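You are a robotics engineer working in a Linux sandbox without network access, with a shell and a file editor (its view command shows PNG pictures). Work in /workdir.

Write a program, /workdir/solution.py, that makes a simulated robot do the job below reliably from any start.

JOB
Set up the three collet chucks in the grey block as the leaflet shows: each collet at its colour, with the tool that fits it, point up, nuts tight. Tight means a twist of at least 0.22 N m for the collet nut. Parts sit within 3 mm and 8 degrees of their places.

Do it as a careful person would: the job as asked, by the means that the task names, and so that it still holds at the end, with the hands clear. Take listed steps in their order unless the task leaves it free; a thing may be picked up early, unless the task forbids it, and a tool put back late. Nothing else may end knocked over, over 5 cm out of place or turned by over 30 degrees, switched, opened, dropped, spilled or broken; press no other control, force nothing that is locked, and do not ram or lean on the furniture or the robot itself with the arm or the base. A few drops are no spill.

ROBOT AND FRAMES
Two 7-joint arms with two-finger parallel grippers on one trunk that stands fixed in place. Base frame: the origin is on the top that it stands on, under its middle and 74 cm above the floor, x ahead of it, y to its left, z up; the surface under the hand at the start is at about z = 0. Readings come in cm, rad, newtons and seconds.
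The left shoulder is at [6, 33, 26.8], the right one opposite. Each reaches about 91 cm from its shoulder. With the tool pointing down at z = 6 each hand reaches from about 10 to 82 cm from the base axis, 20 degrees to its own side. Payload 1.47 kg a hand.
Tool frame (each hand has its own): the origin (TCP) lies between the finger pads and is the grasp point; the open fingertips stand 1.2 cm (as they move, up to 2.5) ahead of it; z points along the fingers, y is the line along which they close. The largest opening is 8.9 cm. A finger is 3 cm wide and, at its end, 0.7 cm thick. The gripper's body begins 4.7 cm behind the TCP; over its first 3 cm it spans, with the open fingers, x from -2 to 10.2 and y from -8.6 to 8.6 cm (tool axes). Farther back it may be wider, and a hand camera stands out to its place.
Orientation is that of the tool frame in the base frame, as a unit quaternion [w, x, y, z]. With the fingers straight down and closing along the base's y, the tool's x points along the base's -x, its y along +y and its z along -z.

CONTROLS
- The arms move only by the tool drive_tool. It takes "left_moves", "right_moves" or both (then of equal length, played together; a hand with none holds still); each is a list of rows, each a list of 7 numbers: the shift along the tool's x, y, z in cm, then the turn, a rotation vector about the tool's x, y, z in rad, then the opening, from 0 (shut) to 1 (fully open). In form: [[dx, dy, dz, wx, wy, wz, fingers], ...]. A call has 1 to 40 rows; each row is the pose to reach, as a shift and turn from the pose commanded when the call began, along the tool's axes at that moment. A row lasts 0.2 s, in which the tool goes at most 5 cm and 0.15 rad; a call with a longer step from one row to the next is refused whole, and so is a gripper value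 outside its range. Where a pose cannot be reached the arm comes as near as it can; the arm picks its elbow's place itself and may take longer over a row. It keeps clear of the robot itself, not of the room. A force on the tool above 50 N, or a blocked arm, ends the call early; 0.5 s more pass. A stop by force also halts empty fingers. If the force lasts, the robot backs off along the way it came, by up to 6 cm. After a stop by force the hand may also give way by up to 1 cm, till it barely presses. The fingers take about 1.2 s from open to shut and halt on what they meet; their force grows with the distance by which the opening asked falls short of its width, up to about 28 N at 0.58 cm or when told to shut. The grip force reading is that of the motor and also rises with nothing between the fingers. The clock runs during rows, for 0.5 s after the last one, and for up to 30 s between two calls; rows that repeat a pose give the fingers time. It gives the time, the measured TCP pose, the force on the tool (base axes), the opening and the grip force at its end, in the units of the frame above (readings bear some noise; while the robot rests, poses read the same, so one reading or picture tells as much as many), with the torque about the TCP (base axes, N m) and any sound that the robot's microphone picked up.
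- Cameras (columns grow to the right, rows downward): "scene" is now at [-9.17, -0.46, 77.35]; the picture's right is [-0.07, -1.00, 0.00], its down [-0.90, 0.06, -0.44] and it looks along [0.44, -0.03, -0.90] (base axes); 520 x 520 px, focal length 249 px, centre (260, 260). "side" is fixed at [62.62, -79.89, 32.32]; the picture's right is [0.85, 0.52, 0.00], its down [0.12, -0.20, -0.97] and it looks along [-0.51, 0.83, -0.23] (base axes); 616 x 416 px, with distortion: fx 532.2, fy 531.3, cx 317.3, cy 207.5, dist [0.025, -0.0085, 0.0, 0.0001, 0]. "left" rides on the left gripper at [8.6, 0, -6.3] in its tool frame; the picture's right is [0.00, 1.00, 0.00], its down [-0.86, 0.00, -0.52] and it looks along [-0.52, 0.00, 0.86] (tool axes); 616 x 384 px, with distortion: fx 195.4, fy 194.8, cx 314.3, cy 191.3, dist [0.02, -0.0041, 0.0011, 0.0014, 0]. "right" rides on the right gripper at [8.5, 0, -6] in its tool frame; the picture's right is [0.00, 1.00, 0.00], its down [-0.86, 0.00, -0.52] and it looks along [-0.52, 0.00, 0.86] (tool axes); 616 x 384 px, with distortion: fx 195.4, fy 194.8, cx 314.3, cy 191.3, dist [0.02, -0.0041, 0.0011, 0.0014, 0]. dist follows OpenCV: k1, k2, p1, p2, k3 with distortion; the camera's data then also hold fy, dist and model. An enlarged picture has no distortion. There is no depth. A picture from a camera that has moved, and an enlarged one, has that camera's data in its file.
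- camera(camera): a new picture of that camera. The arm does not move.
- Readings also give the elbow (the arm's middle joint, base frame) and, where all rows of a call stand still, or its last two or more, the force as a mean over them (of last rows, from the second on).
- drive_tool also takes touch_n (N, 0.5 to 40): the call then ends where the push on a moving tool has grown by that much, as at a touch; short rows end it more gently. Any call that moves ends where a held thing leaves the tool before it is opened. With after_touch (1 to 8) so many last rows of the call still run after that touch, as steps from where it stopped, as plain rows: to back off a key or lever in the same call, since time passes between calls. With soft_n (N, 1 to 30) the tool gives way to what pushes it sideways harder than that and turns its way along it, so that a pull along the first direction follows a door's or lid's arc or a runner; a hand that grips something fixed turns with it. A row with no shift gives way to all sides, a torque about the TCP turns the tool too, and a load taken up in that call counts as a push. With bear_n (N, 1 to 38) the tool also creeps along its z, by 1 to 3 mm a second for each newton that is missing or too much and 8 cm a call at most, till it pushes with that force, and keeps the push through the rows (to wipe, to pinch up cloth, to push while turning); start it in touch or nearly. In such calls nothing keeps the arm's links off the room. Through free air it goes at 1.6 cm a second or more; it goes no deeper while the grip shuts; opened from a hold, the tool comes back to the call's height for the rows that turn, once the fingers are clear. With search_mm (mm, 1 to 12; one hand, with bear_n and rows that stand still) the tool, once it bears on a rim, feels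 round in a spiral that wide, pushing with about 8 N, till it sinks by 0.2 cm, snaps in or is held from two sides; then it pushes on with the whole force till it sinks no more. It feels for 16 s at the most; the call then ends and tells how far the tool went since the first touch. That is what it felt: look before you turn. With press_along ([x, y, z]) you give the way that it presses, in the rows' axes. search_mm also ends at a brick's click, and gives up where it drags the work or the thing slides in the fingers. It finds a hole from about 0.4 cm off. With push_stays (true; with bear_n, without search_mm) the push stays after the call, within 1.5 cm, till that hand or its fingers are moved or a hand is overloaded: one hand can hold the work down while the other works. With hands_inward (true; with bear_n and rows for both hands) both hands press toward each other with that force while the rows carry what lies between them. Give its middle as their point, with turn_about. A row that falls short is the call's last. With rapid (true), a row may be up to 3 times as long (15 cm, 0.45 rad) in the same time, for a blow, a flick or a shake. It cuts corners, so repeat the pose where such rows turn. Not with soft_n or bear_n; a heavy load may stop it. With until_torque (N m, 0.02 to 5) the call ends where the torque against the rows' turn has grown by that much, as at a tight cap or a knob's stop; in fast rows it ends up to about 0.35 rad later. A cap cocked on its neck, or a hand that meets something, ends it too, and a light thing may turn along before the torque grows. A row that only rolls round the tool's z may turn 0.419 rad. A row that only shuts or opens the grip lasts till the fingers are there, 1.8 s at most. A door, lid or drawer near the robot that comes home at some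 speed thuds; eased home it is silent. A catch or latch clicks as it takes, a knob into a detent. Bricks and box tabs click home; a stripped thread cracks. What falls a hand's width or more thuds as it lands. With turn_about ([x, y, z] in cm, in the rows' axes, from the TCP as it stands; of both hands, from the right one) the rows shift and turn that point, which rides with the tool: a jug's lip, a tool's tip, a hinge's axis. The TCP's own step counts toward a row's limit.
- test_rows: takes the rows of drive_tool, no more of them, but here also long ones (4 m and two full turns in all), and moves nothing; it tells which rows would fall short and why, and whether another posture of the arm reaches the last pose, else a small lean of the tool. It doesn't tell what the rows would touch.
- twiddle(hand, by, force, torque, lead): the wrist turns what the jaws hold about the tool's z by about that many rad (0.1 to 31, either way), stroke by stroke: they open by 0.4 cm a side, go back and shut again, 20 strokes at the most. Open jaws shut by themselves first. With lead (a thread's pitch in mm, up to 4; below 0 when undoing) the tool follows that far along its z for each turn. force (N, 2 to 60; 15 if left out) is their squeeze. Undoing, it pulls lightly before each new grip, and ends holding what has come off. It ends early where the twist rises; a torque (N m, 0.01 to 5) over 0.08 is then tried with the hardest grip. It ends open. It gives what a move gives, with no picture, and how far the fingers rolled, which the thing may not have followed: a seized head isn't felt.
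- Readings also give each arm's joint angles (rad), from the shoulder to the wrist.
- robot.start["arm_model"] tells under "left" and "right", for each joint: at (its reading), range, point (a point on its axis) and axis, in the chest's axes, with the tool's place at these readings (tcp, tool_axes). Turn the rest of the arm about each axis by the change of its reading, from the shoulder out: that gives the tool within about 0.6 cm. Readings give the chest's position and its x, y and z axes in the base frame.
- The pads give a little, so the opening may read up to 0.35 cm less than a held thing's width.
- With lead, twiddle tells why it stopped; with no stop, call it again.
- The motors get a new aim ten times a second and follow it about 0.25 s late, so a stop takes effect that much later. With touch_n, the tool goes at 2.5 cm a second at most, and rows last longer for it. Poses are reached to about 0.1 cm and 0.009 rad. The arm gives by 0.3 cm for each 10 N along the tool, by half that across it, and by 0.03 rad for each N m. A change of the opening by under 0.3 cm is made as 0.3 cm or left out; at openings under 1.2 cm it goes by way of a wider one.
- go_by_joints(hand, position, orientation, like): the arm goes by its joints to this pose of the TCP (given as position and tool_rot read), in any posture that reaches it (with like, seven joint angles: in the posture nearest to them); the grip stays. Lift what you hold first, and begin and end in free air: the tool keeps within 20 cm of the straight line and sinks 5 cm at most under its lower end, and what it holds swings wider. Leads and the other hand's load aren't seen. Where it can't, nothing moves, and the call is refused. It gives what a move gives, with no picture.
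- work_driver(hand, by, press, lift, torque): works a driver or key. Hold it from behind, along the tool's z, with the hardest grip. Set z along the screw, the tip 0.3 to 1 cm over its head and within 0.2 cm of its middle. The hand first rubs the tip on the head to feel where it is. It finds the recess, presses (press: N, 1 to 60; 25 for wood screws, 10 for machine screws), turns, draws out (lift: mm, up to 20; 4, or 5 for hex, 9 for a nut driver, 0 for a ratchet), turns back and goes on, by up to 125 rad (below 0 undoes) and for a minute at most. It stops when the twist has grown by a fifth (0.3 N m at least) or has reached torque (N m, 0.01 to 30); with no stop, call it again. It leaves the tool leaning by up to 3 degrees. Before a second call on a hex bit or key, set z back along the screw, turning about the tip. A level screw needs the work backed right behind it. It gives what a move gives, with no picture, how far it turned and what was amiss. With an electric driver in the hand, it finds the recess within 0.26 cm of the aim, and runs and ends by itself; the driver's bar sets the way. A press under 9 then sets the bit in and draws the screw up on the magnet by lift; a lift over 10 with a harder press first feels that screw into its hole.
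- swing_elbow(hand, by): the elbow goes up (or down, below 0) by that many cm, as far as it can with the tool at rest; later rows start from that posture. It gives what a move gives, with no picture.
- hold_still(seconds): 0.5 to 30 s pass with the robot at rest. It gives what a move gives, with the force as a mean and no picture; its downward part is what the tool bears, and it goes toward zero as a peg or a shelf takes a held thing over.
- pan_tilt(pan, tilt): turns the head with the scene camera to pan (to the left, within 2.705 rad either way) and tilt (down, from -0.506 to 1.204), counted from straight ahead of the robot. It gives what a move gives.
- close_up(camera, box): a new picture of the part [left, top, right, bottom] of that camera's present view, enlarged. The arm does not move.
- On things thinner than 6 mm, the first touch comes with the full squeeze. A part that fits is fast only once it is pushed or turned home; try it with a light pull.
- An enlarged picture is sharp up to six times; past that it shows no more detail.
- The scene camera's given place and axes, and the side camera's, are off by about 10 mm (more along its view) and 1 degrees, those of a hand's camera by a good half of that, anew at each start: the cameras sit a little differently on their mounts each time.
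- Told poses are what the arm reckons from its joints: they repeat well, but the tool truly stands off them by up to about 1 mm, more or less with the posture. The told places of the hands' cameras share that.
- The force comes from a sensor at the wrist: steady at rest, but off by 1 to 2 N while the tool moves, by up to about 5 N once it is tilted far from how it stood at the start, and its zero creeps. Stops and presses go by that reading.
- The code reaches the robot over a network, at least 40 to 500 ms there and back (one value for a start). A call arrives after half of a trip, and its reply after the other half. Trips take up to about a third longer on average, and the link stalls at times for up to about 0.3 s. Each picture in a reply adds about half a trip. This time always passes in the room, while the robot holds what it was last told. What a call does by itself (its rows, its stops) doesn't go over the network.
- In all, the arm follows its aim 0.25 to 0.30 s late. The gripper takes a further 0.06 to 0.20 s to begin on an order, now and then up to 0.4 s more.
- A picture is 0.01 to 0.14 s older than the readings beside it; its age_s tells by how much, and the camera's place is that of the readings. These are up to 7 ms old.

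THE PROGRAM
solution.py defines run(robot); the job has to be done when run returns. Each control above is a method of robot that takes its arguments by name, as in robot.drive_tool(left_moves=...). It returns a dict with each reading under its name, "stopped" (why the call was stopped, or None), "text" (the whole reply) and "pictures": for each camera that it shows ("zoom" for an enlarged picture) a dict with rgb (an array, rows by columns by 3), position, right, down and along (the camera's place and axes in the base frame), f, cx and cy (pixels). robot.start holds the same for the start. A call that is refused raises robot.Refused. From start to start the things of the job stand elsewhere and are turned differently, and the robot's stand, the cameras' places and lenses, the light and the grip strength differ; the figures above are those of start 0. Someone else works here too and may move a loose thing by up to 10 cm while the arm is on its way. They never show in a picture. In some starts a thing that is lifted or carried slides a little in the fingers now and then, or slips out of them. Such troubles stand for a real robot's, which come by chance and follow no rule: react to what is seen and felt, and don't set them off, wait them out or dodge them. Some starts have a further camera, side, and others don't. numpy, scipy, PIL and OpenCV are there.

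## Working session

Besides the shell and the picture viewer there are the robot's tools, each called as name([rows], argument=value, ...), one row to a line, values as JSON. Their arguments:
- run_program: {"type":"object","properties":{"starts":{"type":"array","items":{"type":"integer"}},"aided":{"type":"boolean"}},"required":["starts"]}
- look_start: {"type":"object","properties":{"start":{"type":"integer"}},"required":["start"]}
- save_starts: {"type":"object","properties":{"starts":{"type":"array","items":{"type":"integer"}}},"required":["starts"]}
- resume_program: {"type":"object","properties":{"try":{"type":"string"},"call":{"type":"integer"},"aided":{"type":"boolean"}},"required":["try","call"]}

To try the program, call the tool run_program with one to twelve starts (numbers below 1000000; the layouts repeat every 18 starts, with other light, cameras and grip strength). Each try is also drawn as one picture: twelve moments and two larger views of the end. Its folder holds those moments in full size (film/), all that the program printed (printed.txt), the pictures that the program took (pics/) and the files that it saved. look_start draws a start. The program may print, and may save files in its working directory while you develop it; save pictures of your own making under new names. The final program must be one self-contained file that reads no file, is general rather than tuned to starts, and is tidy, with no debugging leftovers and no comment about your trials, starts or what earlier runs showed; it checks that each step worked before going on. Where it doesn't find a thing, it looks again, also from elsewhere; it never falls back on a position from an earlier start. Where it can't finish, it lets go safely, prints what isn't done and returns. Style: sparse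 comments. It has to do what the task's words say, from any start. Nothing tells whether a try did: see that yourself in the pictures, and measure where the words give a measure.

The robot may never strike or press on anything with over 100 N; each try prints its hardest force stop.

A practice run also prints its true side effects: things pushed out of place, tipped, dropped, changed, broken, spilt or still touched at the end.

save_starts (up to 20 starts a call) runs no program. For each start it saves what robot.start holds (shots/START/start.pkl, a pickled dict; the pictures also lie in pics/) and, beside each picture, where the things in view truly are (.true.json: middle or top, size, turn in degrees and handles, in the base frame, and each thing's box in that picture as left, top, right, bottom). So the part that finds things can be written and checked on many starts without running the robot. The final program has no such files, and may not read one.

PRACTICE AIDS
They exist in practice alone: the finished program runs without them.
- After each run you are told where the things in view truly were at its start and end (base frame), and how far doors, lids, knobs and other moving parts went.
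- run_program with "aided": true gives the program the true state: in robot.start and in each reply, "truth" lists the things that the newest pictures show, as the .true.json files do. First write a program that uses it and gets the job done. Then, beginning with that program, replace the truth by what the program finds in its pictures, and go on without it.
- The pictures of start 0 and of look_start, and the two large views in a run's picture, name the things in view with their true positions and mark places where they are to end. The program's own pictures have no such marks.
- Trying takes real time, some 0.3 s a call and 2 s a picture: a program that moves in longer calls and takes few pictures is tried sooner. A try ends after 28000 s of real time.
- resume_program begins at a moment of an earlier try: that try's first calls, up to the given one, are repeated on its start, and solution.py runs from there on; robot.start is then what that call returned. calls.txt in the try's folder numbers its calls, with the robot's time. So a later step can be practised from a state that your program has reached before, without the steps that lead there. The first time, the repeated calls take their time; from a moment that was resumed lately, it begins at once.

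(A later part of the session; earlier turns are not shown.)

```bash
cd /workdir; cat runs/040_start240/say.txt | cut -c1-260 | head -150
```

```text
[4 p-1 7s] go look right [34.8 -8.  33.7] yaw -0 pitch 15 cost 0.2
[14 p3 19s] mount [ 8.65 -0.39 -7.15] 0.95
[15 p4 36s] observe eye [28. -8. 43.] missing ['leaflet', 'nut', 'blue collet', 'yellow collet']
[17 p4 45s] go look right [  2.9 -10.2  32.9] yaw 60 pitch 15 cost 0.8
[18 p5 46s]  refine grey block sup 0.96 [ 22.06 -19.94  -0.  ] 
[18 p5 61s] observe eye [  0. -16.  42.] missing ['leaflet', 'nut', 'blue collet', 'yellow collet']
[22 p5 70s] go look right [ 16.4 -58.5  32.9] yaw -90 pitch 15 cost 0.2
[23 p6 80s] observe eye [ 16. -52.  42.] missing ['leaflet', 'blue collet', 'yellow collet']
[25 p6 87s] go look right [ 45.5 -20.4  32.9] yaw 180 pitch 15 cost 0.2
[26 p7 93s] observe eye [ 52. -20.  42.] missing ['blue collet', 'yellow collet']
[28 p7 100s] go look right [12.8 -2.4 29.4] yaw -60 pitch 30 cost 1.1
[29 p8 119s] observe eye [10.  1. 40.] missing ['blue collet', 'yellow collet']
[33 p8 130s] go look left [52.  34.7 33.6] yaw 90 pitch 15 cost 0.2
[43 p12 140s] mount [ 8.97  0.33 -6.25] 0.88
[44 p13 152s] observe eye [52. 28. 42.] missing ['blue collet', 'yellow collet']
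[48 p13 161s] go look right [ 56.4 -55.6  29.2] yaw -90 pitch 0 cost 0.3
[49 p14 163s] observe eye [ 56. -47.  36.] missing ['blue collet', 'yellow collet']
[50 p14 168s] TEST (row 16: the arm would meet the robot's body; short by 0.5 cm and 1.833 rad; another posture of the arm reaches the last pose)
[54 p14 172s] go look right [ -6.9 -41.8  29.2] yaw 30 pitch 0 cost 0.7
[55 p15 173s]  refine grey block sup 0.10 [ 22.04 -20.13  -0.  ] 
[55 p15 178s] observe eye [-14. -47.  36.] missing []
[55 p15 179s] ===== fill red 0
[56 p15 187s] TEST (row 15: joint 7 at its end (1 is at the shoulder); short by 6.4 cm and 2.356 rad; another posture of the arm reaches the last pose)
[63 p15 194s] go approach right [18.1 24.   4.5] yaw -110 pitch -14 cost 2.7
[65 p16 198s] observe eye [28. 31. 21.] missing []
[65 p16 198s] !! red: a part has been moved
[67 p16 212s] go approach right [16.4 23.1  4. ] yaw -107 pitch -11 cost 3.9
[69 p17 215s] observe eye [26. 30. 21.] missing []
[71 p18 218s]  refine chuck sup 0.55 [12.65 17.77  0.84] true-est [-0.03 -0.07 -0.1 ] tilt 75/73.6 yaw 79.4
[76 p18 231s] go insert right [ 22.6 -13.7   9.2] yaw -64 pitch 60 cost 0.0
[77 p19 232s]  fit chuck sup 0.43 foot [ 22.39 -12.99  11.83] d [-0.47  0.02 -0.47] deg [-4.5 -5.8  2.3]
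[77 p19 236s]  fit chuck sup 0.80 foot [ 20.91 -10.08  12.39] d [ 2.   -0.05  1.88] deg [ 0.4 25.2  0.3]
[77 p19 236s]  GRIP prior true-est [0.23 0.   0.43] tilt 25/0.2 yaw -2.0 | post true-est [ 0.02  0.01 -0.12] tilt 25/25.5 yaw -4.5
[77 p19 236s]  fit grey block sup 0.89 foot [ 21.91 -19.93  -0.  ] d [-0.13  0.04  0.  ] deg [ 0.   0.  -0.2]
[79 p19 241s] go insert right [ 22.2 -13.1   9.9] yaw -64 pitch 35 cost 0.0
[80 p20 242s]  fit chuck sup 0.75 foot [ 22.09 -12.46  11.92] d [-0.07  0.07  0.01] deg [-0.3 -0.5 -0.5]
[80 p20 250s]  fit chuck sup 0.76 foot [ 22.09 -12.47  11.92] d [ 0.18  0.07 -0.36] deg [-0.3 -0.5 -0.5]
[80 p20 250s]  GRIP prior true-est [-0.05  0.04 -0.07] tilt 1/0.2 yaw 0.0 | post true-est [-0.04  0.05 -0.07] tilt 1/0.2 yaw -0.1
[80 p20 250s]  fit grey block sup 0.91 foot [ 22.04 -19.98  -0.  ] d [ 0.14 -0.05  0.  ] deg [0.  0.  0.5]
[81 p20 259s]  feel False tcp [ 22.26 -13.09   8.36] foot [ 21.94 -12.47   0.59] F [0.2, -1.1, -4.1] w 4.61
[84 p21 262s]  SIGHT True chuck sup 0.82 dz 0.00 true-est [ 0.03 -0.04  0.08] tilt 1/0.0 yaw -1.2
[84 p21 262s] ===== fill blue 0
[86 p21 274s] go approach right [32.  -7.5  9.4] yaw -0 pitch 0 cost 0.0
[88 p22 276s]  refine grey block sup 0.85 [ 22.02 -19.98  -0.  ] 
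[88 p22 285s] observe eye [23. -8. 29.] missing []
[90 p23 290s]  refine chuck sup 0.89 [32.01 -7.53  0.  ] true-est [-0.01  0.03  0.  ] tilt 0/0.0 yaw 0.6
[96 p23 305s] go insert right [ 22.  -20.   11.5] yaw -171 pitch -0 cost 0.0
[97 p24 306s]  fit chuck sup 0.88 foot [ 21.92 -19.88  11.84] d [-0.08 -0.    0.1 ] deg [ 0.   0.2 -0.3]
[97 p24 306s]  GRIP prior true-est [-0.01 -0.01  0.04] tilt 0/0.4 yaw -0.0 | post true-est [ 0.   -0.01  0.03] tilt 0/0.4 yaw -0.2
[97 p24 306s]  fit grey block sup 0.92 foot [ 21.95 -19.94  -0.  ] d [-0.09  0.04  0.  ] deg [ 0.   0.  -0.2]
[98 p24 316s]  feel False tcp [ 21.92 -20.01  10.05] foot [ 21.94 -19.99   0.67] F [0.4, 0.2, -2.9] w 3.04
[101 p25 320s]  SIGHT True chuck sup 0.83 dz 0.07 true-est [0.05 0.02 0.01] tilt 1/0.0 yaw 0.1
[101 p25 320s] ===== fill yellow 0
[104 p25 362s] go approach right [28.5  6.2  9.4] yaw -0 pitch 0 cost 0.0
[106 p26 365s] observe eye [20.  6. 29.] missing []
[108 p27 369s]  refine chuck sup 0.91 [28.39  6.27  0.  ] true-est [0.01 0.03 0.  ] tilt 0/0.0 yaw -0.2
[112 p27 378s] TEST (row 12: joint 2, 7 at its end (1 is at the shoulder); short by 0.5 cm and 1.222 rad; another posture of the arm reaches the last pose)
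[113 p27 379s] TEST (row 15: joint 2, 7 at its end (1 is at the shoulder); short by 0.3 cm and 1.117 rad; another posture of the arm reaches the last pose)
[114 p27 380s] TEST (row 14: joint 2, 7 at its end (1 is at the shoulder); short by 0.3 cm and 1.169 rad; another posture of the arm reaches the last pose)
[115 p27 382s] TEST (row 13: joint 2, 7 at its end (1 is at the shoulder); short by 0.3 cm and 1.257 rad; another posture of the arm reaches the last pose)
[115 p27 382s] go insert right FAILED
[115 p27 382s] !! yellow: the chuck has to be taken anew for the yellow place
[116 p28 383s]  fit chuck sup 0.85 foot [28.44  6.27 11.86] d [-0.07 -0.02  0.1 ] deg [0.1 0.3 0.4]
[116 p28 383s]  GRIP prior true-est [-0.02  0.02 -0.04] tilt 0/0.2 yaw -0.4 | post true-est [-0.01  0.02 -0.05] tilt 0/0.1 yaw -0.2
[118 p28 386s] go free_hand right [36.  -0.   9.4] yaw -0 pitch -0 cost 0.0
[119 p28 393s]  feel False tcp [35.99 -0.01  9.4 ] foot [35.95  0.01 -0.01] F [-0.7, -0.3, -2.6] w 3.08
[123 p28 421s] go approach right [36.  -0.   9.4] yaw -0 pitch 0 cost 0.0
[125 p29 424s] observe eye [27. -0. 28.] missing []
[127 p30 428s]  refine chuck sup 0.89 [35.93 -0.01  0.  ] true-est [ 0.06  0.02 -0.  ] tilt 0/0.1 yaw 0.5
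[131 p30 437s] TEST (row 12: joint 2, 7 at its end (1 is at the shoulder); short by 0.5 cm and 1.292 rad; another posture of the arm reaches the last pose)
[132 p30 439s] TEST (row 17: joint 2, 7 at its end (1 is at the shoulder); short by 0.4 cm and 1.239 rad; another posture of the arm reaches the last pose)
[133 p30 440s] TEST (row 15: joint 2, 7 at its end (1 is at the shoulder); short by 0.3 cm and 1.379 rad; another posture of the arm reaches the last pose)
[134 p30 441s] TEST (row 15: joint 2, 7 at its end (1 is at the shoulder); short by 0.3 cm and 1.169 rad; another posture of the arm reaches the last pose)
[135 p30 442s] TEST (row 14: joint 2, 7 at its end (1 is at the shoulder); short by 0.3 cm and 1.222 rad; another posture of the arm reaches the last pose)
[136 p30 443s] TEST (row 13: joint 2, 7 at its end (1 is at the shoulder); short by 0.2 cm and 1.344 rad; another posture of the arm reaches the last pose)
[136 p30 443s] go insert right FAILED
[136 p30 443s] !! yellow: the chuck has to be taken anew for the yellow place
[137 p31 444s]  fit chuck sup 0.84 foot [35.94  0.05 11.86] d [-0.07  0.04  0.1 ] deg [-0.4  0.2 -0.2]
[137 p31 444s]  GRIP prior true-est [-0.01  0.   -0.04] tilt 0/0.2 yaw 0.5 | post true-est [-0.    0.   -0.05] tilt 0/0.2 yaw 0.4
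[139 p31 448s] go free_hand right [36.  -0.   9.4] yaw -0 pitch -0 cost 0.0
[140 p31 456s]  feel False tcp [36.08 -0.01  9.42] foot [36.08 -0.03 -0.03] F [-0.5, -0.5, -2.6] w 3.08
[144 p31 474s] go approach right [36.  -0.   9.4] yaw -0 pitch 0 cost 0.0
[146 p32 482s] observe eye [27. -0. 29.] missing []
[148 p33 486s]  refine chuck sup 0.90 [36.08 -0.02  0.  ] true-est [ 0.05  0.01 -0.  ] tilt 0/0.3 yaw 0.8
[152 p33 494s] TEST (row 12: joint 2, 7 at its end (1 is at the shoulder); short by 0.5 cm and 1.309 rad; another posture of the arm reaches the last pose)
[153 p33 495s] TEST (row 13: joint 2, 7 at its end (1 is at the shoulder); short by 0.2 cm and 1.344 rad; another posture of the arm reaches the last pose)
[154 p33 497s] TEST (row 14: joint 2, 7 at its end (1 is at the shoulder); short by 0.3 cm and 1.239 rad; another posture of the arm reaches the last pose)
[155 p33 498s] TEST (row 15: joint 2, 7 at its end (1 is at the shoulder); short by 0.3 cm and 1.187 rad; another posture of the arm reaches the last pose)
[155 p33 498s] go insert right FAILED
[155 p33 498s] !! yellow: the chuck has to be taken anew for the yellow place
[156 p34 499s]  fit chuck sup 0.78 foot [36.1  -0.03 11.95] d [-0.    0.06  0.09] deg [-0.5  0.7 -0.2]
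[156 p34 502s]  fit chuck sup 0.79 foot [36.1  -0.04 11.98] d [-0.01  0.04 -0.39] deg [-0.3  0.6 -0.2]
[156 p34 502s]  GRIP prior true-est [-0.03  0.07  0.04] tilt 0/0.4 yaw 0.8 | post true-est [-0.03  0.07  0.04] tilt 0/0.3 yaw 0.8
[158 p34 506s] go free_hand right [36.  -0.   9.4] yaw -0 pitch 0 cost 0.0
[159 p34 514s]  feel False tcp [35.96  0.    9.4 ] foot [35.93 -0.02  0.01] F [-0.7, -0.4, -2.6] w 3.08
[163 p34 534s] go approach right [36.  -0.   9.4] yaw -0 pitch 0 cost 0.0
[165 p35 539s] observe eye [27. -0. 28.] missing []
[167 p36 543s]  refine chuck sup 0.87 [35.88  0.02  0.01] true-est [-0.01 -0.03 -0.01] tilt 0/0.4 yaw 0.3
[171 p36 551s] TEST (row 12: joint 2, 7 at its end (1 is at the shoulder); short by 0.4 cm and 1.309 rad; another posture of the arm reaches the last pose)
[172 p36 553s] TEST (row 15: joint 2, 7 at its end (1 is at the shoulder); short by 0.4 cm and 1.379 rad; another posture of the arm reaches the last pose)
[173 p36 554s] TEST (row 15: joint 2, 7 at its end (1 is at the shoulder); short by 0.3 cm and 1.187 rad; another posture of the arm reaches the last pose)
[174 p36 555s] TEST (row 14: joint 2, 7 at its end (1 is at the shoulder); short by 0.3 cm and 1.239 rad; another posture of the arm reaches the last pose)
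[175 p36 556s] TEST (row 13: joint 2, 7 at its end (1 is at the shoulder); short by 0.2 cm and 1.344 rad; another posture of the arm reaches the last pose)
[175 p36 556s] go insert right FAILED
[175 p36 556s] !! yellow: the chuck has to be taken anew for the yellow place
[176 p37 557s]  fit chuck sup 0.82 foot [35.97  0.05 11.88] d [-0.1  -0.01  0.11] deg [0.  0.1 0.2]
[176 p37 557s]  GRIP prior true-est [-0.01  0.04 -0.01] tilt 0/0.3 yaw 0.2 | post true-est [ 0.01  0.04 -0.02] tilt 0/0.3 yaw 0.3
[178 p37 561s] go free_hand right [36.  -0.   9.4] yaw -0 pitch -1 cost 0.0
[179 p37 569s]  feel False tcp [36.01 -0.07  9.43] foot [36.02 -0.09  0.01] F [-0.6, -0.2, -1.9] w 3.08
[183 p37 593s] go approach right [36.  -0.1  9.4] yaw -0 pitch 0 cost 0.0
[185 p38 598s] observe eye [27. -0. 28.] missing []
[187 p39 601s]  refine chuck sup 0.89 [36.01 -0.13  0.  ] true-est [-0.    0.03 -0.  ] tilt 0/0.1 yaw 1.0
[191 p39 609s] TEST (row 12: joint 2, 7 at its end (1 is at the shoulder); short by 0.5 cm and 1.326 rad; another posture of the arm reaches the last pose)
[192 p39 610s] TEST (row 15: joint 2, 7 at its end (1 is at the shoulder); short by 0.4 cm and 1.187 rad; another posture of the arm reaches the last pose)
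[193 p39 611s] TEST (row 14: joint 2, 7 at its end (1 is at the shoulder); short by 0.3 cm and 1.257 rad; another posture of the arm reaches the last pose)
[194 p39 613s] TEST (row 13: joint 2, 7 at its end (1 is at the shoulder); short by 0.2 cm and 1.361 rad; another posture of the arm reaches the last pose)
[194 p39 613s] go insert right FAILED
[194 p39 613s] !! yellow: the chuck has to be taken anew for the yellow place
[195 p40 613s]  fit chuck sup 0.80 foot [36.08 -0.12 11.97] d [-0.04 -0.02  0.08] deg [ 0.1  0.5 -0.3]
[195 p40 613s]  GRIP prior true-est [-0.07  0.01  0.04] tilt 0/0.1 yaw 1.0 | post true-est [-0.06  0.01  0.04] tilt 0/0.1 yaw 0.9
[197 p40 617s] go free_hand right [35.9  0.   9.4] yaw -0 pitch 0 cost 0.0
[198 p40 624s]  feel False tcp [35.98 -0.08  9.36] foot [36.04 -0.08 -0.03] F [-0.4, -0.2, -1.7] w 3.08
[202 p40 647s] go approach right [36.  -0.1  9.4] yaw -0 pitch 0 cost 0.0
[204 p41 650s] observe eye [27. -0. 29.] missing []
[206 p42 654s]  refine chuck sup 0.91 [36.01 -0.09  0.  ] true-est [-0.01 -0.01 -0.  ] tilt 0/0.1 yaw 0.1
[210 p42 663s] TEST (row 12: joint 2, 7 at its end (1 is at the shoulder); short by 0.5 cm and 1.309 rad; another posture of the arm reaches the last pose)
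[211 p42 664s] TEST (row 13: joint 2, 7 at its end (1 is at the shoulder); short by 0.2 cm and 1.344 rad; another posture of the arm reaches the last pose)
[212 p42 666s] TEST (row 14: joint 2, 7 at its end (1 is at the shoulder); short by 0.3 cm and 1.239 rad; another posture of the arm reaches the last pose)
[213 p42 667s] TEST (row 15: joint 2, 7 at its end (1 is at the shoulder); short by 0.3 cm and 1.187 rad; another posture of the arm reaches the last pose)
[213 p42 667s] go insert right FAILED
[213 p42 667s] !! yellow: the chuck has to be taken anew for the yellow place
[214 p43 668s]  fit chuck sup 0.81 foot [36.05 -0.08 11.88] d [-0.04  0.    0.11] deg [-0.1  0.5 -0.2]
[214 p43 668s]  GRIP prior true-est [ 0.01 -0.02 -0.01] tilt 0/0.1 yaw 0.1 | post true-est [ 0.01 -0.02 -0.02] tilt 0/0.0 yaw -0.0
[216 p43 671s] go free_hand right [36.  -0.   9.4] yaw -0 pitch 0 cost 0.0
[217 p43 680s]  feel False tcp [36.    0.02  9.41] foot [36.    0.02 -0.01] F [-0.3, -0.1, -1.5] w 3.08
[221 p43 697s] go approach right [36.   0.   9.4] yaw -0 pitch 0 cost 0.0
[223 p44 701s] observe eye [27. -0. 29.] missing []
[225 p45 704s]  refine chuck sup 0.90 [35.95 -0.02  0.  ] true-est [ 0.05  0.02 -0.  ] tilt 0/0.0 yaw 0.1
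[229 p45 712s] TEST (row 12: joint 2, 7 at its end (1 is at the shoulder); short by 0.4 cm and 1.309 rad; another posture of the arm reaches the last pose)
[230 p45 713s] TEST (row 14: joint 2, 7 at its end (1 is at the shoulder); short by 0.3 cm and 1.239 rad; another posture of the arm reaches the last pose)
[231 p45 715s] TEST (row 13: joint 2, 7 at its end (1 is at the shoulder); short by 0.2 cm and 1.344 rad; another posture of the arm reaches the last pose)
[231 p45 715s] go insert right FAILED
[231 p45 715s] !! yellow: the chuck has to be taken anew for the yellow place
[231 p45 715s] ===== fill yellow 0
[232 p46 715s]  fit chuck sup 0.80 foot [36.03 -0.05 11.95] d [-0.05  0.    0.09] deg [-0.1  0.4  0.1]
[232 p46 717s]  fit chuck sup 0.80 foot [36.03 -0.05 11.95] d [-0.05  0.   -0.36] deg [-0.1  0.4  0.1]
[232 p46 717s]  GRIP prior true-est [-0.02  0.05  0.04] tilt 0/0.0 yaw 0.1 | post true-est [-0.02  0.05  0.04] tilt 0/0.0 yaw 0.2
[234 p46 720s] go free_hand right [36.   0.   9.4] yaw -0 pitch 0 cost 0.0
[235 p46 727s]  feel False tcp [36.01  0.01  9.32] foot [36.03  0.03 -0.05] F [-0.2, 0.4, -1.8] w 3.04
[239 p46 745s] go approach right [36.   0.   9.4] yaw -0 pitch 0 cost 0.0
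```

```bash
cd /workdir; cat src/a_geom.py src/b_kin.py
```

```text
"""Sets up the three collet chucks in the grey block: chucks, collets, tools, nuts (cm, rad, N)."""
import itertools
from collections import deque, namedtuple

import cv2
import numpy as np
from scipy.ndimage import gaussian_filter1d
from scipy.spatial.transform import Rotation


class Trouble(Exception):
    """A step did not work out."""


# ---------------------------------------------------------------- poses and solids

X, Y, Z = np.eye(3)
rad = np.radians
norm = np.linalg.norm


def unit(v):
    return v / np.maximum(norm(v, axis=-1, keepdims=True), 1e-9)


def wrap(angle, period=2 * np.pi):
    return (angle + period / 2) % period - period / 2


def rot(vector):
    return Rotation.from_rotvec(vector).as_matrix()


def rotvec(matrix):
    return Rotation.from_matrix(matrix).as_rotvec()


def pose(at=(0, 0, 0), turn=np.eye(3)):
    T = np.eye(4)
    T[:3, :3], T[:3, 3] = turn, at
    return T


def inverse(T):
    return pose(-T[:3, 3] @ T[:3, :3], T[:3, :3].T)


def apply(T, points):
    return np.asarray(points, float) @ T[:3, :3].T + T[:3, 3]


def shifted(T, by):
    return pose(T[:3, 3] + by, T[:3, :3])


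def turned(T, vector, about):
    R = rot(vector)
    return pose(about + R @ (T[:3, 3] - about), R @ T[:3, :3])


def swing(a, b):
    """The shortest rotation vector that takes direction a to direction b."""
    normal = np.cross(a, b)
    return (unit(normal) if norm(normal) > 1e-6 else unit(np.cross(a, X + 2 * Y))) * np.arctan2(norm(normal), a @ b)


def angle_between(a, b):
    return np.arccos(np.clip(unit(a) @ unit(b), -1, 1))


def bearing(v):
    return np.arctan2(v[1], v[0])


def heading(angle):
    return np.array([np.cos(angle), np.sin(angle), 0])


def facing(yaw, pitch=0):
    """Fingers down, the camera looking towards yaw; a positive pitch raises the camera's side."""
    return rot(Z * yaw) @ np.diag([-1.0, 1, -1]) @ rot(Y * pitch)


def between(A, B, step, turn):
    """Poses along the straight way from A (left out) to B."""
    shift, spin = B[:3, 3] - A[:3, 3], rotvec(A[:3, :3].T @ B[:3, :3])
    n = max(1, int(np.ceil(max(norm(shift) / step, norm(spin) / turn))))
    return [pose(A[:3, 3] + shift * k / n, A[:3, :3] @ rot(spin * k / n)) for k in range(1, n + 1)]


SPHERE = np.array([np.sqrt(1 - z * z) * heading(2.4 * k) + z * Z for k, z in enumerate(np.linspace(-0.99, 0.99, 80))])


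def around(point, radius):
    return point + radius * SPHERE


class Solid:
    """A box (three half sizes) or a cylinder (radius, half length) to keep clear of."""

    def __init__(self, T, half, slack=0.0):
        self.T, self.back, self.half, self.slack = T, inverse(T), np.array(half, float), slack

    @classmethod
    def rod(cls, a, b, radius, slack=0.0):
        a, b = np.array(a, float), np.array(b, float)
        return cls(pose((a + b) / 2, rot(swing(Z, unit(b - a)))), (radius, norm(b - a) / 2), slack)

    @classmethod
    def ball(cls, centre, radius):
        return cls(pose(centre), (0, 0, 0), radius)

    def corners(self):
        core = np.sign(SPHERE) * self.half if len(self.half) == 3 else np.column_stack(
            [unit(SPHERE[:, :2]) * self.half[0], np.clip(1.6 * SPHERE[:, 2], -1, 1) * self.half[1]])
        return apply(self.T, core + self.slack * SPHERE)

    def distance(self, points):
        p = np.abs(apply(self.back, points))
        if len(self.half) == 2:
            p = np.stack([np.hypot(p[..., 0], p[..., 1]), p[..., 2]], -1)
        p -= self.half
        return norm(np.maximum(p, 0), axis=-1) + np.minimum(p.max(-1), 0) - self.slack


def clearance(centres, radii, solids, sight=5):
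    """The smallest gap between balls (..., n, 3) and the solids, for each leading index; exact up to sight."""
    gap = np.full(centres.shape[:-2], 20.0)
    flat = centres.reshape(-1, 3)
    sizes = np.broadcast_to(radii, centres.shape[:-1]).ravel()
    for solid in solids:
        near = np.flatnonzero(norm(flat - solid.T[:3, 3], axis=1) - sizes < norm(solid.half) + solid.slack + sight)
        if len(near):
            gaps = np.full(len(flat), 20.0)
            gaps[near] = solid.distance(flat[near]) - sizes[near]
            gap = np.minimum(gap, gaps.reshape(centres.shape[:-1]).min(-1))
    return gap


# ---------------------------------------------------------------- the robot's shape

OPENING = 8.88
POLE = [Solid.rod((0, 0, 0), (0, 0, 8), 5.2), Solid(pose((-1.6, 0, 9.3)), (9.7, 2.9, 1.8)),
        Solid.rod((0.2, 0, 10), (-19.5, 0, 75), 2.0), Solid.ball((-14, 0, 78), 9)]


def tip_reach(width):
    """How far the fingertips stand ahead of the TCP at this opening."""
    return np.sqrt(5.5 ** 2 - (width / 2 - 0.9) ** 2) - 2.99


def gripper_balls(width):
    """Rows of x, y, z, radius in the tool frame that fill the fingers, the body and the camera."""
    tip, pad = tip_reach(width), width / 2
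    lever = np.arccos((pad - 0.9) / 5.5) - 0.55
    knuckle = np.array([3.5 + 4.4 * np.cos(lever), -9.1 + 4.4 * np.sin(lever)])
    hinge = np.array([pad + 2.6, tip - 6.1])
    side = [(x, pad + 0.35, tip - z, 0.35) for x in (-1.15, -0.4, 0.4, 1.15) for z in (0.35, 1.0)]
    side += [(x, pad + 0.55, tip - z, 0.55) for x in (-0.95, 0, 0.95) for z in (1.9, 2.8, 3.6)]
    side += [(0, pad + 1.2, tip - 4.6, 1.1), (0, *hinge, 1.2), (0, *knuckle, 1.1), (0, *(knuckle + hinge) / 2, 1.1),
             (0, *(knuckle + (3.5, -9.1)) / 2, 1.2), (0, 3, -6.7, 2.1), (0, 2.2, -9.5, 3.0), (0, 0.8, -13, 4.0)]
    middle = [(0, 0, -6.7, 2.1), (-3.8, 0, -10.5, 1.8), (9.0, 0, -7.0, 2.3), (6.3, 0, -9.5, 1.4), (0, 0, -17, 4.4)]
    return np.array(side + [(x, -y, z, r) for x, y, z, r in side] + middle)


class Chain:
    """Kinematics of one arm; every method takes many postures (rows of joint angles) at once."""

    def __init__(self, model, chest):
        self.zero = np.array(model["at"])
        self.low, self.high = np.array(model["range"]).T
        self.points, self.axes = apply(chest, model["point"]), np.array(model["axis"]) @ chest[:3, :3].T
        self.axes = unit(self.axes)
        self.tool = chest @ pose(model["tcp"], Rotation.from_matrix(np.transpose(model["tool_axes"])).as_matrix())
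        self.cross = np.array([np.cross(np.eye(3), a) for a in self.axes])
        shoulder, upper, elbow, wrist = self.points[[1, 2, 3, 5]]
        bend = wrist + self.axes[4] * ((elbow - wrist) @ self.axes[4])
        neck = self.tool[:3, 3] - 24.7 * self.tool[:3, 2]
        balls = [(1, shoulder, 10.0), (2, upper, 6.0), (2, (shoulder + upper) / 2, 5.5), (3, elbow, 7.0)]
        balls += [(4, bend + (wrist - bend) * k, 5.0) for k in (0.15, 0.35, 0.55, 0.75)]
        balls += [(4, wrist, 5.5), (5, neck, 5.5), (5, (neck + wrist) / 2, 5.5), (5, neck + 4 * self.tool[:3, 2], 4.8)]
        self.link, self.centres, self.radii = (np.array(c) for c in zip(*balls))
        self.base = shoulder * (1, 1, 0)
        self.column = [Solid.rod(self.base, self.base + top * Z, radius)
                       for top, radius in ((1, 6.35), (4, 5.9), (9, 5.3), (31, 4.7))]
        self.column.append(Solid(pose(self.base + (-7.5, 0, 3)), (3.5, 2.5, 3)))

    def links(self, q):
        R, t = np.broadcast_to(np.eye(3), (len(q), 3, 3)), np.zeros((len(q), 3))
        sin, cos = np.sin(q - self.zero)[..., None, None], np.cos(q - self.zero)[..., None, None]
        turns, shifts = [], []
        for j, (K, point) in enumerate(zip(self.cross, self.points)):
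            joint = np.eye(3) + sin[:, j] * K + (1 - cos[:, j]) * (K @ K)
            t = t + R @ point
            R = R @ joint
            t = t - R @ point
            turns.append(R)
            shifts.append(t)
        return np.stack(turns, 1), np.stack(shifts, 1)

    def tools(self, q, links=None):
        R, t = links or self.links(q)
        T = np.tile(np.eye(4), (len(q), 1, 1))
        T[:, :3, :3], T[:, :3, 3] = R[:, 6] @ self.tool[:3, :3], R[:, 6] @ self.tool[:3, 3] + t[:, 6]
        return T

    def balls(self, q):
        R, t = self.links(q)
        return np.einsum("bkij,kj->bki", R[:, self.link], self.centres) + t[:, self.link]

    def solve(self, q, goals, rounds):
        """Least-motion inverse kinematics. Gives the postures and what they miss the goals by."""
        for k in range(rounds + 1):
            R, t = self.links(q)
            T = self.tools(q, (R, t))
            miss = np.hstack([(goals[..., :3, 3] - T[:, :3, 3]) / 20,
                              rotvec(goals[..., :3, :3] @ T[:, :3, :3].transpose(0, 2, 1))])
            if k == rounds:
                return q, 20 * norm(miss, axis=1)
            axes = np.einsum("bkij,kj->bki", R, self.axes)
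            levers = T[:, None, :3, 3] - np.einsum("bkij,kj->bki", R, self.points) - t
            J = np.concatenate([np.cross(axes, levers) / 20, axes], 2)
            step = (J @ np.linalg.solve(J.transpose(0, 2, 1) @ J + 0.002 * np.eye(6), miss[..., None]))[..., 0]
            q = np.clip(q + step / np.maximum(1, np.abs(step).max(1, keepdims=True) / 0.5), self.low, self.high)

    def margin(self, q):
        return np.minimum(q - self.low, self.high - q).min(-1)

    def seeds(self, goal):
        """Starting postures: elbow up and swung to either side, wrist both ways."""
        azimuth = bearing(goal[:3, 3] - 20 * goal[:3, 2] - self.base) * np.sign(self.axes[0, 2])
        same_way = np.sign(self.axes[0, 2] * self.axes[2, 2])
        return np.clip([(azimuth + elbow, -0.2, -elbow * same_way, 2.2, flip, bend, spin)
                        for elbow in (0, -0.8, 0.8) for flip, bend in ((0, 1.2), (2.2, -0.8), (-2.2, -0.8))
                        for spin in (-2, 0, 2)], self.low, self.high)
```

```bash
cd /workdir; cat src/c_hand.py
```

```text
# ---------------------------------------------------------------- planning an arm's moves

EMPTY = np.zeros((0, 4))
Stance = namedtuple("Stance", "T q width load")  # load: balls that cover what is held, in the tool frame
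Plan = namedtuple("Plan", "cost route way q")  # way: the poses that lead to the route (None: by joints); q: the posture there


class Route:
    """Tool poses to follow with the fingers that wide, the cost of choosing them, and whatever the caller wants back."""

    def __init__(self, cost, poses, width=OPENING, tag=None):
        self.cost, self.poses, self.width, self.tag = cost, poses, width, tag

    def dearer(self, by):
        return Route(self.cost + by, self.poses, self.width, self.tag)

    def steps(self, n=4):
        out = [self.poses[0]]
        for A, B in zip(self.poses, self.poses[1:]):
            shift, spin = B[:3, 3] - A[:3, 3], rotvec(A[:3, :3].T @ B[:3, :3])
            out += [pose(A[:3, 3] + shift * k / n, A[:3, :3] @ rot(spin * k / n)) for k in range(1, n + 1)]
        return np.array(out)


def place_balls(T, balls):
    return np.einsum("...ij,kj->...ki", T[..., :3, :3], balls[:, :3]) + T[..., None, :3, 3]


def lowest_point(T, width, load=EMPTY):
    balls = np.vstack([gripper_balls(width), load])
    return (place_balls(T, balls)[..., 2] - balls[:, 3]).min(-1)


def hand_gap(T, solids, width, load=EMPTY):
    """Room to spare round a hand at poses T; the bulky parts ask for more than the fingertips."""
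    balls = gripper_balls(width)
    balls[:, 3] += np.where(balls[:, 3] < 0.6, 0, np.where(balls[:, 3] < 1.5, 0.2, 0.5))
    balls = np.vstack([balls, load])
    centres = place_balls(T, balls)
    return np.minimum(clearance(centres, balls[:, 3], solids), (centres[..., 2] - balls[:, 3]).min(-1))


class Planner:
    """Finds ways from a stance to routes. solids are avoided on the way there, near along the route itself."""

    def __init__(self, hand, stance, solids, near):
        self.chain, self.stance, self.solids, self.near = hand.chain, stance, solids, near
        self.robot_parts = POLE + hand.other.body()

    def gap(self, T):
        return hand_gap(T, self.solids, self.stance.width, self.stance.load)

    def self_gap(self, T, width):
        balls = gripper_balls(width)
        return clearance(place_balls(T, balls), balls[:, 3], self.chain.column + self.robot_parts)

    def arm_gap(self, q, solids):
        """Room to spare round the arm's links."""
        chain = self.chain
        centres, radii = chain.balls(q), chain.radii
        room = clearance(centres[:, 1:], radii[1:], solids + self.robot_parts)
        room = np.minimum(room, (centres[..., 2] - radii).min(1))
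        own = clearance(centres[:, 5:], radii[5:], chain.column)
        balls = gripper_balls(OPENING)[-5:]
        hand = np.concatenate([place_balls(chain.tools(q), balls), centres[:, 7:]], 1)
        gaps = norm(hand[:, :, None] - centres[:, None, :3], axis=-1) - radii[:3]
        fold = (gaps - np.concatenate([balls[:, 3], radii[7:]])[:, None]).min((1, 2))
        return np.minimum(np.minimum(room, own), fold + 2) - 1.5

    def follow(self, q, paths):
        """The postures that the arm takes along paths (n, steps, 4, 4), and which paths it keeps to."""
        postures, kept = [], np.ones(len(q), bool)
        least = min(0.06, self.chain.margin(self.stance.q) - 0.02)
        for k in range(paths.shape[1]):
            after, miss = self.chain.solve(q, paths[:, k], 3)
            kept &= (miss < 0.4) & (np.abs(after - q).max(1) < 0.7) & (self.chain.margin(after) > least)
            q = after
            postures.append(q)
        return np.stack(postures, 1), kept

    def posture_cost(self, Q):
        """Cost of postures (n, steps, 7) along routes; infinite where the arm has no room."""
        gap = self.arm_gap(Q.reshape(-1, 7), self.near).reshape(Q.shape[:2]).min(1)
        elbow = self.chain.balls(Q[:, -1])[:, 3, 2]
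        return (np.where(gap > 0, 0.2 * np.maximum(0, 4 - gap), np.inf) + 0.02 * np.maximum(0, 50 - elbow)
                + 4 * np.maximum(0, 0.5 - self.chain.margin(Q).min(1))
                + 2 * np.maximum(0, 0.5 - np.abs(Q[..., 5]).min(1)) + 4 * (Q[:, -1, 5] < 0))

    def arc(self, B, long_way, rise, steep):
        """Round the arm's base to B, higher by rise; a steep arc goes straight up first and straight down last."""
        A, base = self.stance.T, self.chain.base
        a, b = A[:3, 3] - base, B[:3, 3] - base
        spin = wrap(bearing(B[:3, 1]) - bearing(A[:3, 1]))
        spin -= long_way * 2 * np.pi * np.sign(spin)
        tilt = rotvec(A[:3, :3].T @ rot(-spin * Z) @ B[:3, :3])
        t = np.linspace(0, 1, 33)[1:, None]
        s = ramp(t, 1 / 8, 7 / 8) if steep else t
        azimuth = bearing(a) + s * (bearing(b) - bearing(a))
        radius = np.hypot(*a[:2]) * (1 - s) + np.hypot(*b[:2]) * s
        radius += np.maximum(0, 27 - radius) * np.sin(np.pi * s) * min(1, norm(a - b) / 25)
        level = a[2] + s * (b[2] - a[2])
        level += np.maximum(0, min(a[2], b[2]) + rise - level) * np.minimum(1, (8 if steep else 3) * np.minimum(t, 1 - t))
        path = np.tile(np.eye(4), (len(s), 1, 1))
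        path[:, :3, :3] = rot(s * spin * Z) @ A[:3, :3] @ rot(s * tilt)
        path[:, :3, 3] = base + np.hstack([radius * np.cos(azimuth), radius * np.sin(azimuth), level])
        return path

    def roomy(self, path):
        """Tells whether the hand has room all along a path; near a tight end, less will do."""
        path = np.concatenate([[self.stance.T], path])
        away = norm(path - path[[0, -1], None], axis=(2, 3))
        return all((gap > np.minimum(least, (gap[[0, -1], None] - 0.15 + 0.1 * away).min(0))).all()
                   for gap, least in ((self.gap(path), 1.2), (self.self_gap(path, self.stance.width), 2.0)))

    def straight_plans(self, routes):
        """Ways to the routes that keep the arm's posture."""
        start, tried = self.stance, []
        for route, long_way in itertools.product(routes, (0, 1)):
            for rise, steep in (0, 0), (3, 0), (3, 1), (7, 0), (7, 1), (12, 0), (12, 1), (20, 1), (30, 1):
                path = self.arc(route.poses[0], long_way, rise, steep)
                if self.roomy(path):
                    tried.append((route, path, 0.01 * rise))
                    break
        if not tried:
            return []
        paths = np.array([np.concatenate([path, route.steps()]) for route, path, _ in tried])
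        Q, kept = self.follow(np.tile(start.q, (len(tried), 1)), paths)
        plans, least = [], min(0, self.arm_gap(start.q[None], self.solids)[0] - 0.3)
        for k in np.flatnonzero(kept):
            route, path, cost = tried[k]
            transit = Q[k, :len(path)]
            if self.arm_gap(transit, self.solids).min() > least:
                cost += route.cost + self.posture_cost(Q[k, None, len(path):])[0] + 0.1 * np.abs(np.diff(transit, axis=0)).sum()
                plans.append(Plan(cost, route, path, transit[-1]))
        return plans

    def joint_plans(self, routes):
        """Postures from which the routes can be followed."""
        start = self.stance.q
        seeds = [np.vstack([start, self.chain.seeds(route.poses[-1])]) for route in routes]
        which = np.repeat(np.arange(len(routes)), len(seeds[0]))
        paths = np.array([route.steps()[::-1] for route in routes])[which]
        q, miss = self.chain.solve(np.vstack(seeds), paths[:, 0], 30)
        good = np.flatnonzero((miss < 0.1) & (self.chain.margin(q) > 0.06))
        if not len(good):
            return []
        Q, kept = self.follow(q[good], paths[good])
        cost = self.posture_cost(Q[:, ::-1]) + 0.1 * np.abs(Q[:, -1] - start).sum(1) + np.where(kept, 0.3, np.inf)
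        plans = []
        for k, route in enumerate(routes):
            mine, taken = np.flatnonzero(which[good] == k), []
            for j in mine[np.argsort(cost[mine])]:
                if len(taken) < 2 and all(norm(Q[j, -1] - other) > 0.6 for other in taken):
                    taken.append(Q[j, -1])
                    plans.append(Plan(route.cost + cost[j], route, None, Q[j, -1]))
        return plans

    def joint_way(self, goal):
        """Postures that lead to the goal posture through free air."""
        def gap(q):
            T = self.chain.tools(q)
            return np.min([self.gap(T) - 1.5, self.self_gap(T, self.stance.width) - 2.2, self.arm_gap(q, self.solids)], 0)

        def free(a, b):
            way = np.linspace(a, b, 3 + int(np.abs(b - a).max() / 0.07))
            leeway = [min(0, g) - 0.3 + 4 * np.abs(way - end).max(1) for g, end in zip(end_gaps, ends)]
            return (gap(way) > np.minimum(0.5, np.minimum(*leeway))).all()

        start = self.stance.q
        ends = np.array([start, goal])
        end_gaps = gap(ends)
        if free(start, goal):
            return [goal]
        for rise in (6, 14, 24):
            a, b = self.chain.solve(ends, np.array([shifted(T, Z * rise) for T in self.chain.tools(ends)]), 15)[0]
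            if free(a, b) and free(start, a) and free(b, goal):
                return [a, b, goal]
        rng = np.random.default_rng(0)
        for spread in (0.3, 0.6, 1.0, 1.4):
            vias = start + rng.uniform(0.2, 0.8, (80, 1)) * (goal - start) + rng.normal(0, spread, (80, 7))
            vias = vias[self.chain.margin(vias) > 0.15]
            vias = vias[gap(vias) > 2] if len(vias) else vias
            for via in sorted(vias, key=lambda v: norm(v - start) + norm(v - goal))[:15]:
                if free(start, via) and free(via, goal):
                    return [via, goal]
        return None

    def screen(self, routes):
        """The routes on which the hand itself has room, the cheapest first."""
        kept = []
        for width in {route.width for route in routes}:
            alike = [route for route in routes if route.width == width]
            steps = np.array([route.steps(2) for route in alike])
            room, own = hand_gap(steps, self.near, width).min(1), self.self_gap(steps, width).min(1)
            kept += [route.dearer(1.5 * max(0, 0.8 - r) + 1.5 * max(0, 3.2 - o))
                     for route, r, o in zip(alike, room, own) if r > 0.08 and o > 1.6]
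        return sorted(kept, key=lambda route: route.cost)

    def plans(self, routes, sequel=None, batch=16, effort=200):
        """Plans for the routes, the cheapest first. sequel(plan) is the cost of what has to follow a plan."""
        routes, fresh, rated = self.screen(routes)[:10 * batch], [], []
        for spent in range(effort):
            fresh.sort(key=lambda plan: plan.cost)
            rated.sort(key=lambda plan: plan.cost)
            hopes = [routes[0].cost + 1.5 if routes else np.inf, fresh[0].cost if fresh else np.inf,
                     rated[0].cost - 0.3 - 0.1 * spent if rated else np.inf]
            if min(hopes) == np.inf:
                return
            if hopes[2] == min(hopes):
                yield rated.pop(0)
            elif hopes[1] == min(hopes):
                plan = fresh.pop(0)
                rated.append(plan._replace(cost=plan.cost + (sequel(plan) if sequel else 0)))
            else:
                first, routes = routes[:batch], routes[batch:]
                loaded = len(self.stance.load)
                fresh += self.straight_plans(first) if loaded else self.straight_plans(first[:6]) + self.joint_plans(first)


def paced(start, path, step=3.5, turn=0.13):
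    """Rows of an even pace along a path, starting gently and ending at rest."""
    fine = [T for A, B in zip([start] + list(path), path) for T in between(A, B, step / 4, turn / 4)]
    rows, last = [], start
    for T, following in zip(fine, fine[1:]):
        off = inverse(last) @ following
        ease = min(1.0, 0.4 + 0.3 * len(rows))
        if norm(off[:3, 3]) > ease * step or norm(rotvec(off[:3, :3])) > ease * turn:
            rows.append(T)
            last = T
    return rows + [path[-1]] * 3


# ---------------------------------------------------------------- moving a hand

class Lost(Trouble):
    """A part has left the fingers."""

    def __init__(self, thing):
        super().__init__(f"the {thing.shape.name} slipped out of the fingers")
        self.thing = thing


class Hand:
    """One arm. aim is its commanded pose; held is the thing in its fingers, at pose grip in the tool frame."""

    def __init__(self, robot, name, readings):
        start = robot.start
        self.robot, self.name, self.readings = robot, name, readings
        self.chain = Chain(start["arm_model"][name], pose(start["chest position"], np.transpose(start["chest axes"])))
        self.other, self.held, self.grip, self.grasp = None, None, None, 0.0
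        self.aim, self.opening = self.T, min(1.0, self.width / OPENING)
        self.camera = Camera(self)

    @property
    def T(self):
        w, x, y, z = self.readings[self.name + "_tool_rot"]
        return pose(self.readings[self.name + "_position"], Rotation.from_quat([x, y, z, w]).as_matrix())

    q = property(lambda self: np.array(self.readings[self.name + "_joint angles"], float))
    width = property(lambda self: self.readings[self.name + "_width"])
    load = property(lambda self: self.held.shape.balls(self.grip) if self.held else EMPTY)
    downward = property(lambda self: (-self.aim[2, :3]).tolist())
    stance = property(lambda self: Stance(self.aim, self.q, self.width, self.load))

    def call(self, control, /, **arguments):
        reply = getattr(self.robot, control)(**arguments)
        self.readings.update(reply)
        if self.held:
            self.held.T = self.T @ self.grip
            if "left the tool" in (reply["stopped"] or ""):
                self.aim = self.T
                self.readings.update(self.robot.drive_tool(**{self.name + "_moves": self.rows([self.aim] * 4)}))
            if self.width < 0.5 * self.grasp:
                self.aim = self.T
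                raise Lost(self.disown())
        return reply

    def hold(self, thing, grip):
        self.held, self.grip, self.grasp = thing, grip, self.width
        thing.T, thing.holder = self.T @ grip, self

    def disown(self):
        thing, self.held = self.held, None
        thing.holder = None
        return thing

    def rows(self, poses):
        back = inverse(self.aim)
        return [[*map(float, D[:3, 3]), *map(float, rotvec(D[:3, :3])), float(self.opening)]
                for D in (back @ T for T in poses)]

    def drive(self, poses, **options):
        """Plays the poses as rows. Tells whether the hand got to the last one."""
        while poses:
            count = next((k for k, T in enumerate(poses[:40])
                          if k and norm(rotvec(self.aim[:3, :3].T @ T[:3, :3])) > 2.4), 40)
            part, poses = poses[:count], poses[count:]
            reply = self.call("drive_tool", **{self.name + "_moves": self.rows(part)}, **options)
            off = inverse(part[-1]) @ self.T
            arrived = not reply["stopped"] and norm(off[:3, 3]) < 0.6 and norm(rotvec(off[:3, :3])) < 0.05
            exact = arrived and norm(off[:3, 3]) < 0.15 and "bear_n" not in options
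            self.aim = part[-1] @ pose(0.2 * off[:3, 3], rot(0.2 * rotvec(off[:3, :3]))) if exact else self.T
            if reply["stopped"] and not options and "left the tool" not in reply["stopped"]:
                raise Trouble(f"the {self.name} hand was stopped on its way")
            if not arrived:
                return False
        return True

    def feel(self, *goals, step=0.45, touch=4.0):
        """Goes from goal to goal until the hand touches something. Tells whether it got all the way."""
        poses = [T for A, B in zip((self.aim,) + goals, goals) for T in between(A, B, step, 0.05)]
        return self.drive(poses + [goals[-1]] * 2, touch_n=touch)

    def set_gap(self, width):
        self.opening = float(np.clip(width / OPENING, 0, 1))
        self.drive([self.aim] * 3)

    def rest(self, seconds=0.5):
        self.call("hold_still", seconds=seconds)

    def test(self, poses):
        keep = np.unique(np.linspace(0, len(poses) - 1, min(len(poses), 20)).round().astype(int))
        return self.robot.test_rows(**{self.name + "_moves": self.rows([poses[k] for k in keep])})["text"]

    def in_reach(self, poses):
        return not poses or "every row is in reach" in self.test(poses)

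    def arm(self, links=8):
        centres = self.chain.balls(self.q[None])[0]
        return self.chain.column + [Solid.ball(c, r + 1) for c, r in zip(centres[:links], self.chain.radii)]

    def body(self):
        """This arm and hand as solids for the other one to keep clear of."""
        balls = gripper_balls(self.width)
        balls = np.vstack([balls[balls[:, 3] > 1.1], [0, 0, 0, max(3.0, self.width / 2 + 1.5)]])
        return self.arm(None) + [Solid.ball(apply(self.T, ball[:3]), ball[3] + 1) for ball in balls]

    def go_by_joints(self, way, goal):
        postures = [q for a, b in zip([self.q] + way, way) for q in np.linspace(a, b, 2 + int(np.abs(b - a)[:6].max() / 1.1))[1:]]
        for q, target in zip(postures, list(self.chain.tools(np.array(postures)))[:-1] + [goal]):
            x, y, z, w = Rotation.from_matrix(target[:3, :3]).as_quat()
            try:
                reply = self.call("go_by_joints", hand=self.name, position=target[:3, 3].tolist(),
                                  orientation=[float(v) for v in (w, x, y, z)], like=q.tolist())
            except self.robot.Refused:
                return False
            if reply["stopped"] or norm(self.T[:3, 3] - target[:3, 3]) > 0.5:
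                self.aim = self.T
                raise Trouble(f"the {self.name} arm was stopped on its way")
            self.aim = target
        self.rest()
        return True

    def carry_out(self, plan, planner):
        """Tells whether the hand has come to the start of the plan's route and can follow it."""
        first, *rest = plan.route.poses
        if plan.way is not None:
            return self.in_reach([*plan.way, *rest]) and self.drive(paced(self.aim, plan.way))
        tight = rest and planner.self_gap(rest[-1], plan.route.width) < 2.15
        if tight and "no clear posture" in self.test(rest[-1:]):
            return False
        way = planner.joint_way(plan.q)
        return bool(way) and self.go_by_joints(way, first) and self.in_reach(rest)

    def go(self, routes, solids, near=None, sequel=None):
        """Moves to the first pose of the best route that can be followed. Gives that route, or None."""
        for _ in range(7):
            origin, failed = self.stance, []
            planner = Planner(self, origin, solids, near or solids)
            for plan in itertools.islice(planner.plans(routes, sequel), 40):
                if self.carry_out(plan, planner):
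                    return plan.route
                failed += [plan.route.poses[-1]] * (plan.way is None)
                if np.abs(self.q - origin.q).max() > 0.02:
                    break
            else:
                break
            routes = [route for route in routes if all(norm(route.poses[-1] - T) > 0.01 for T in failed)]
        return None
```

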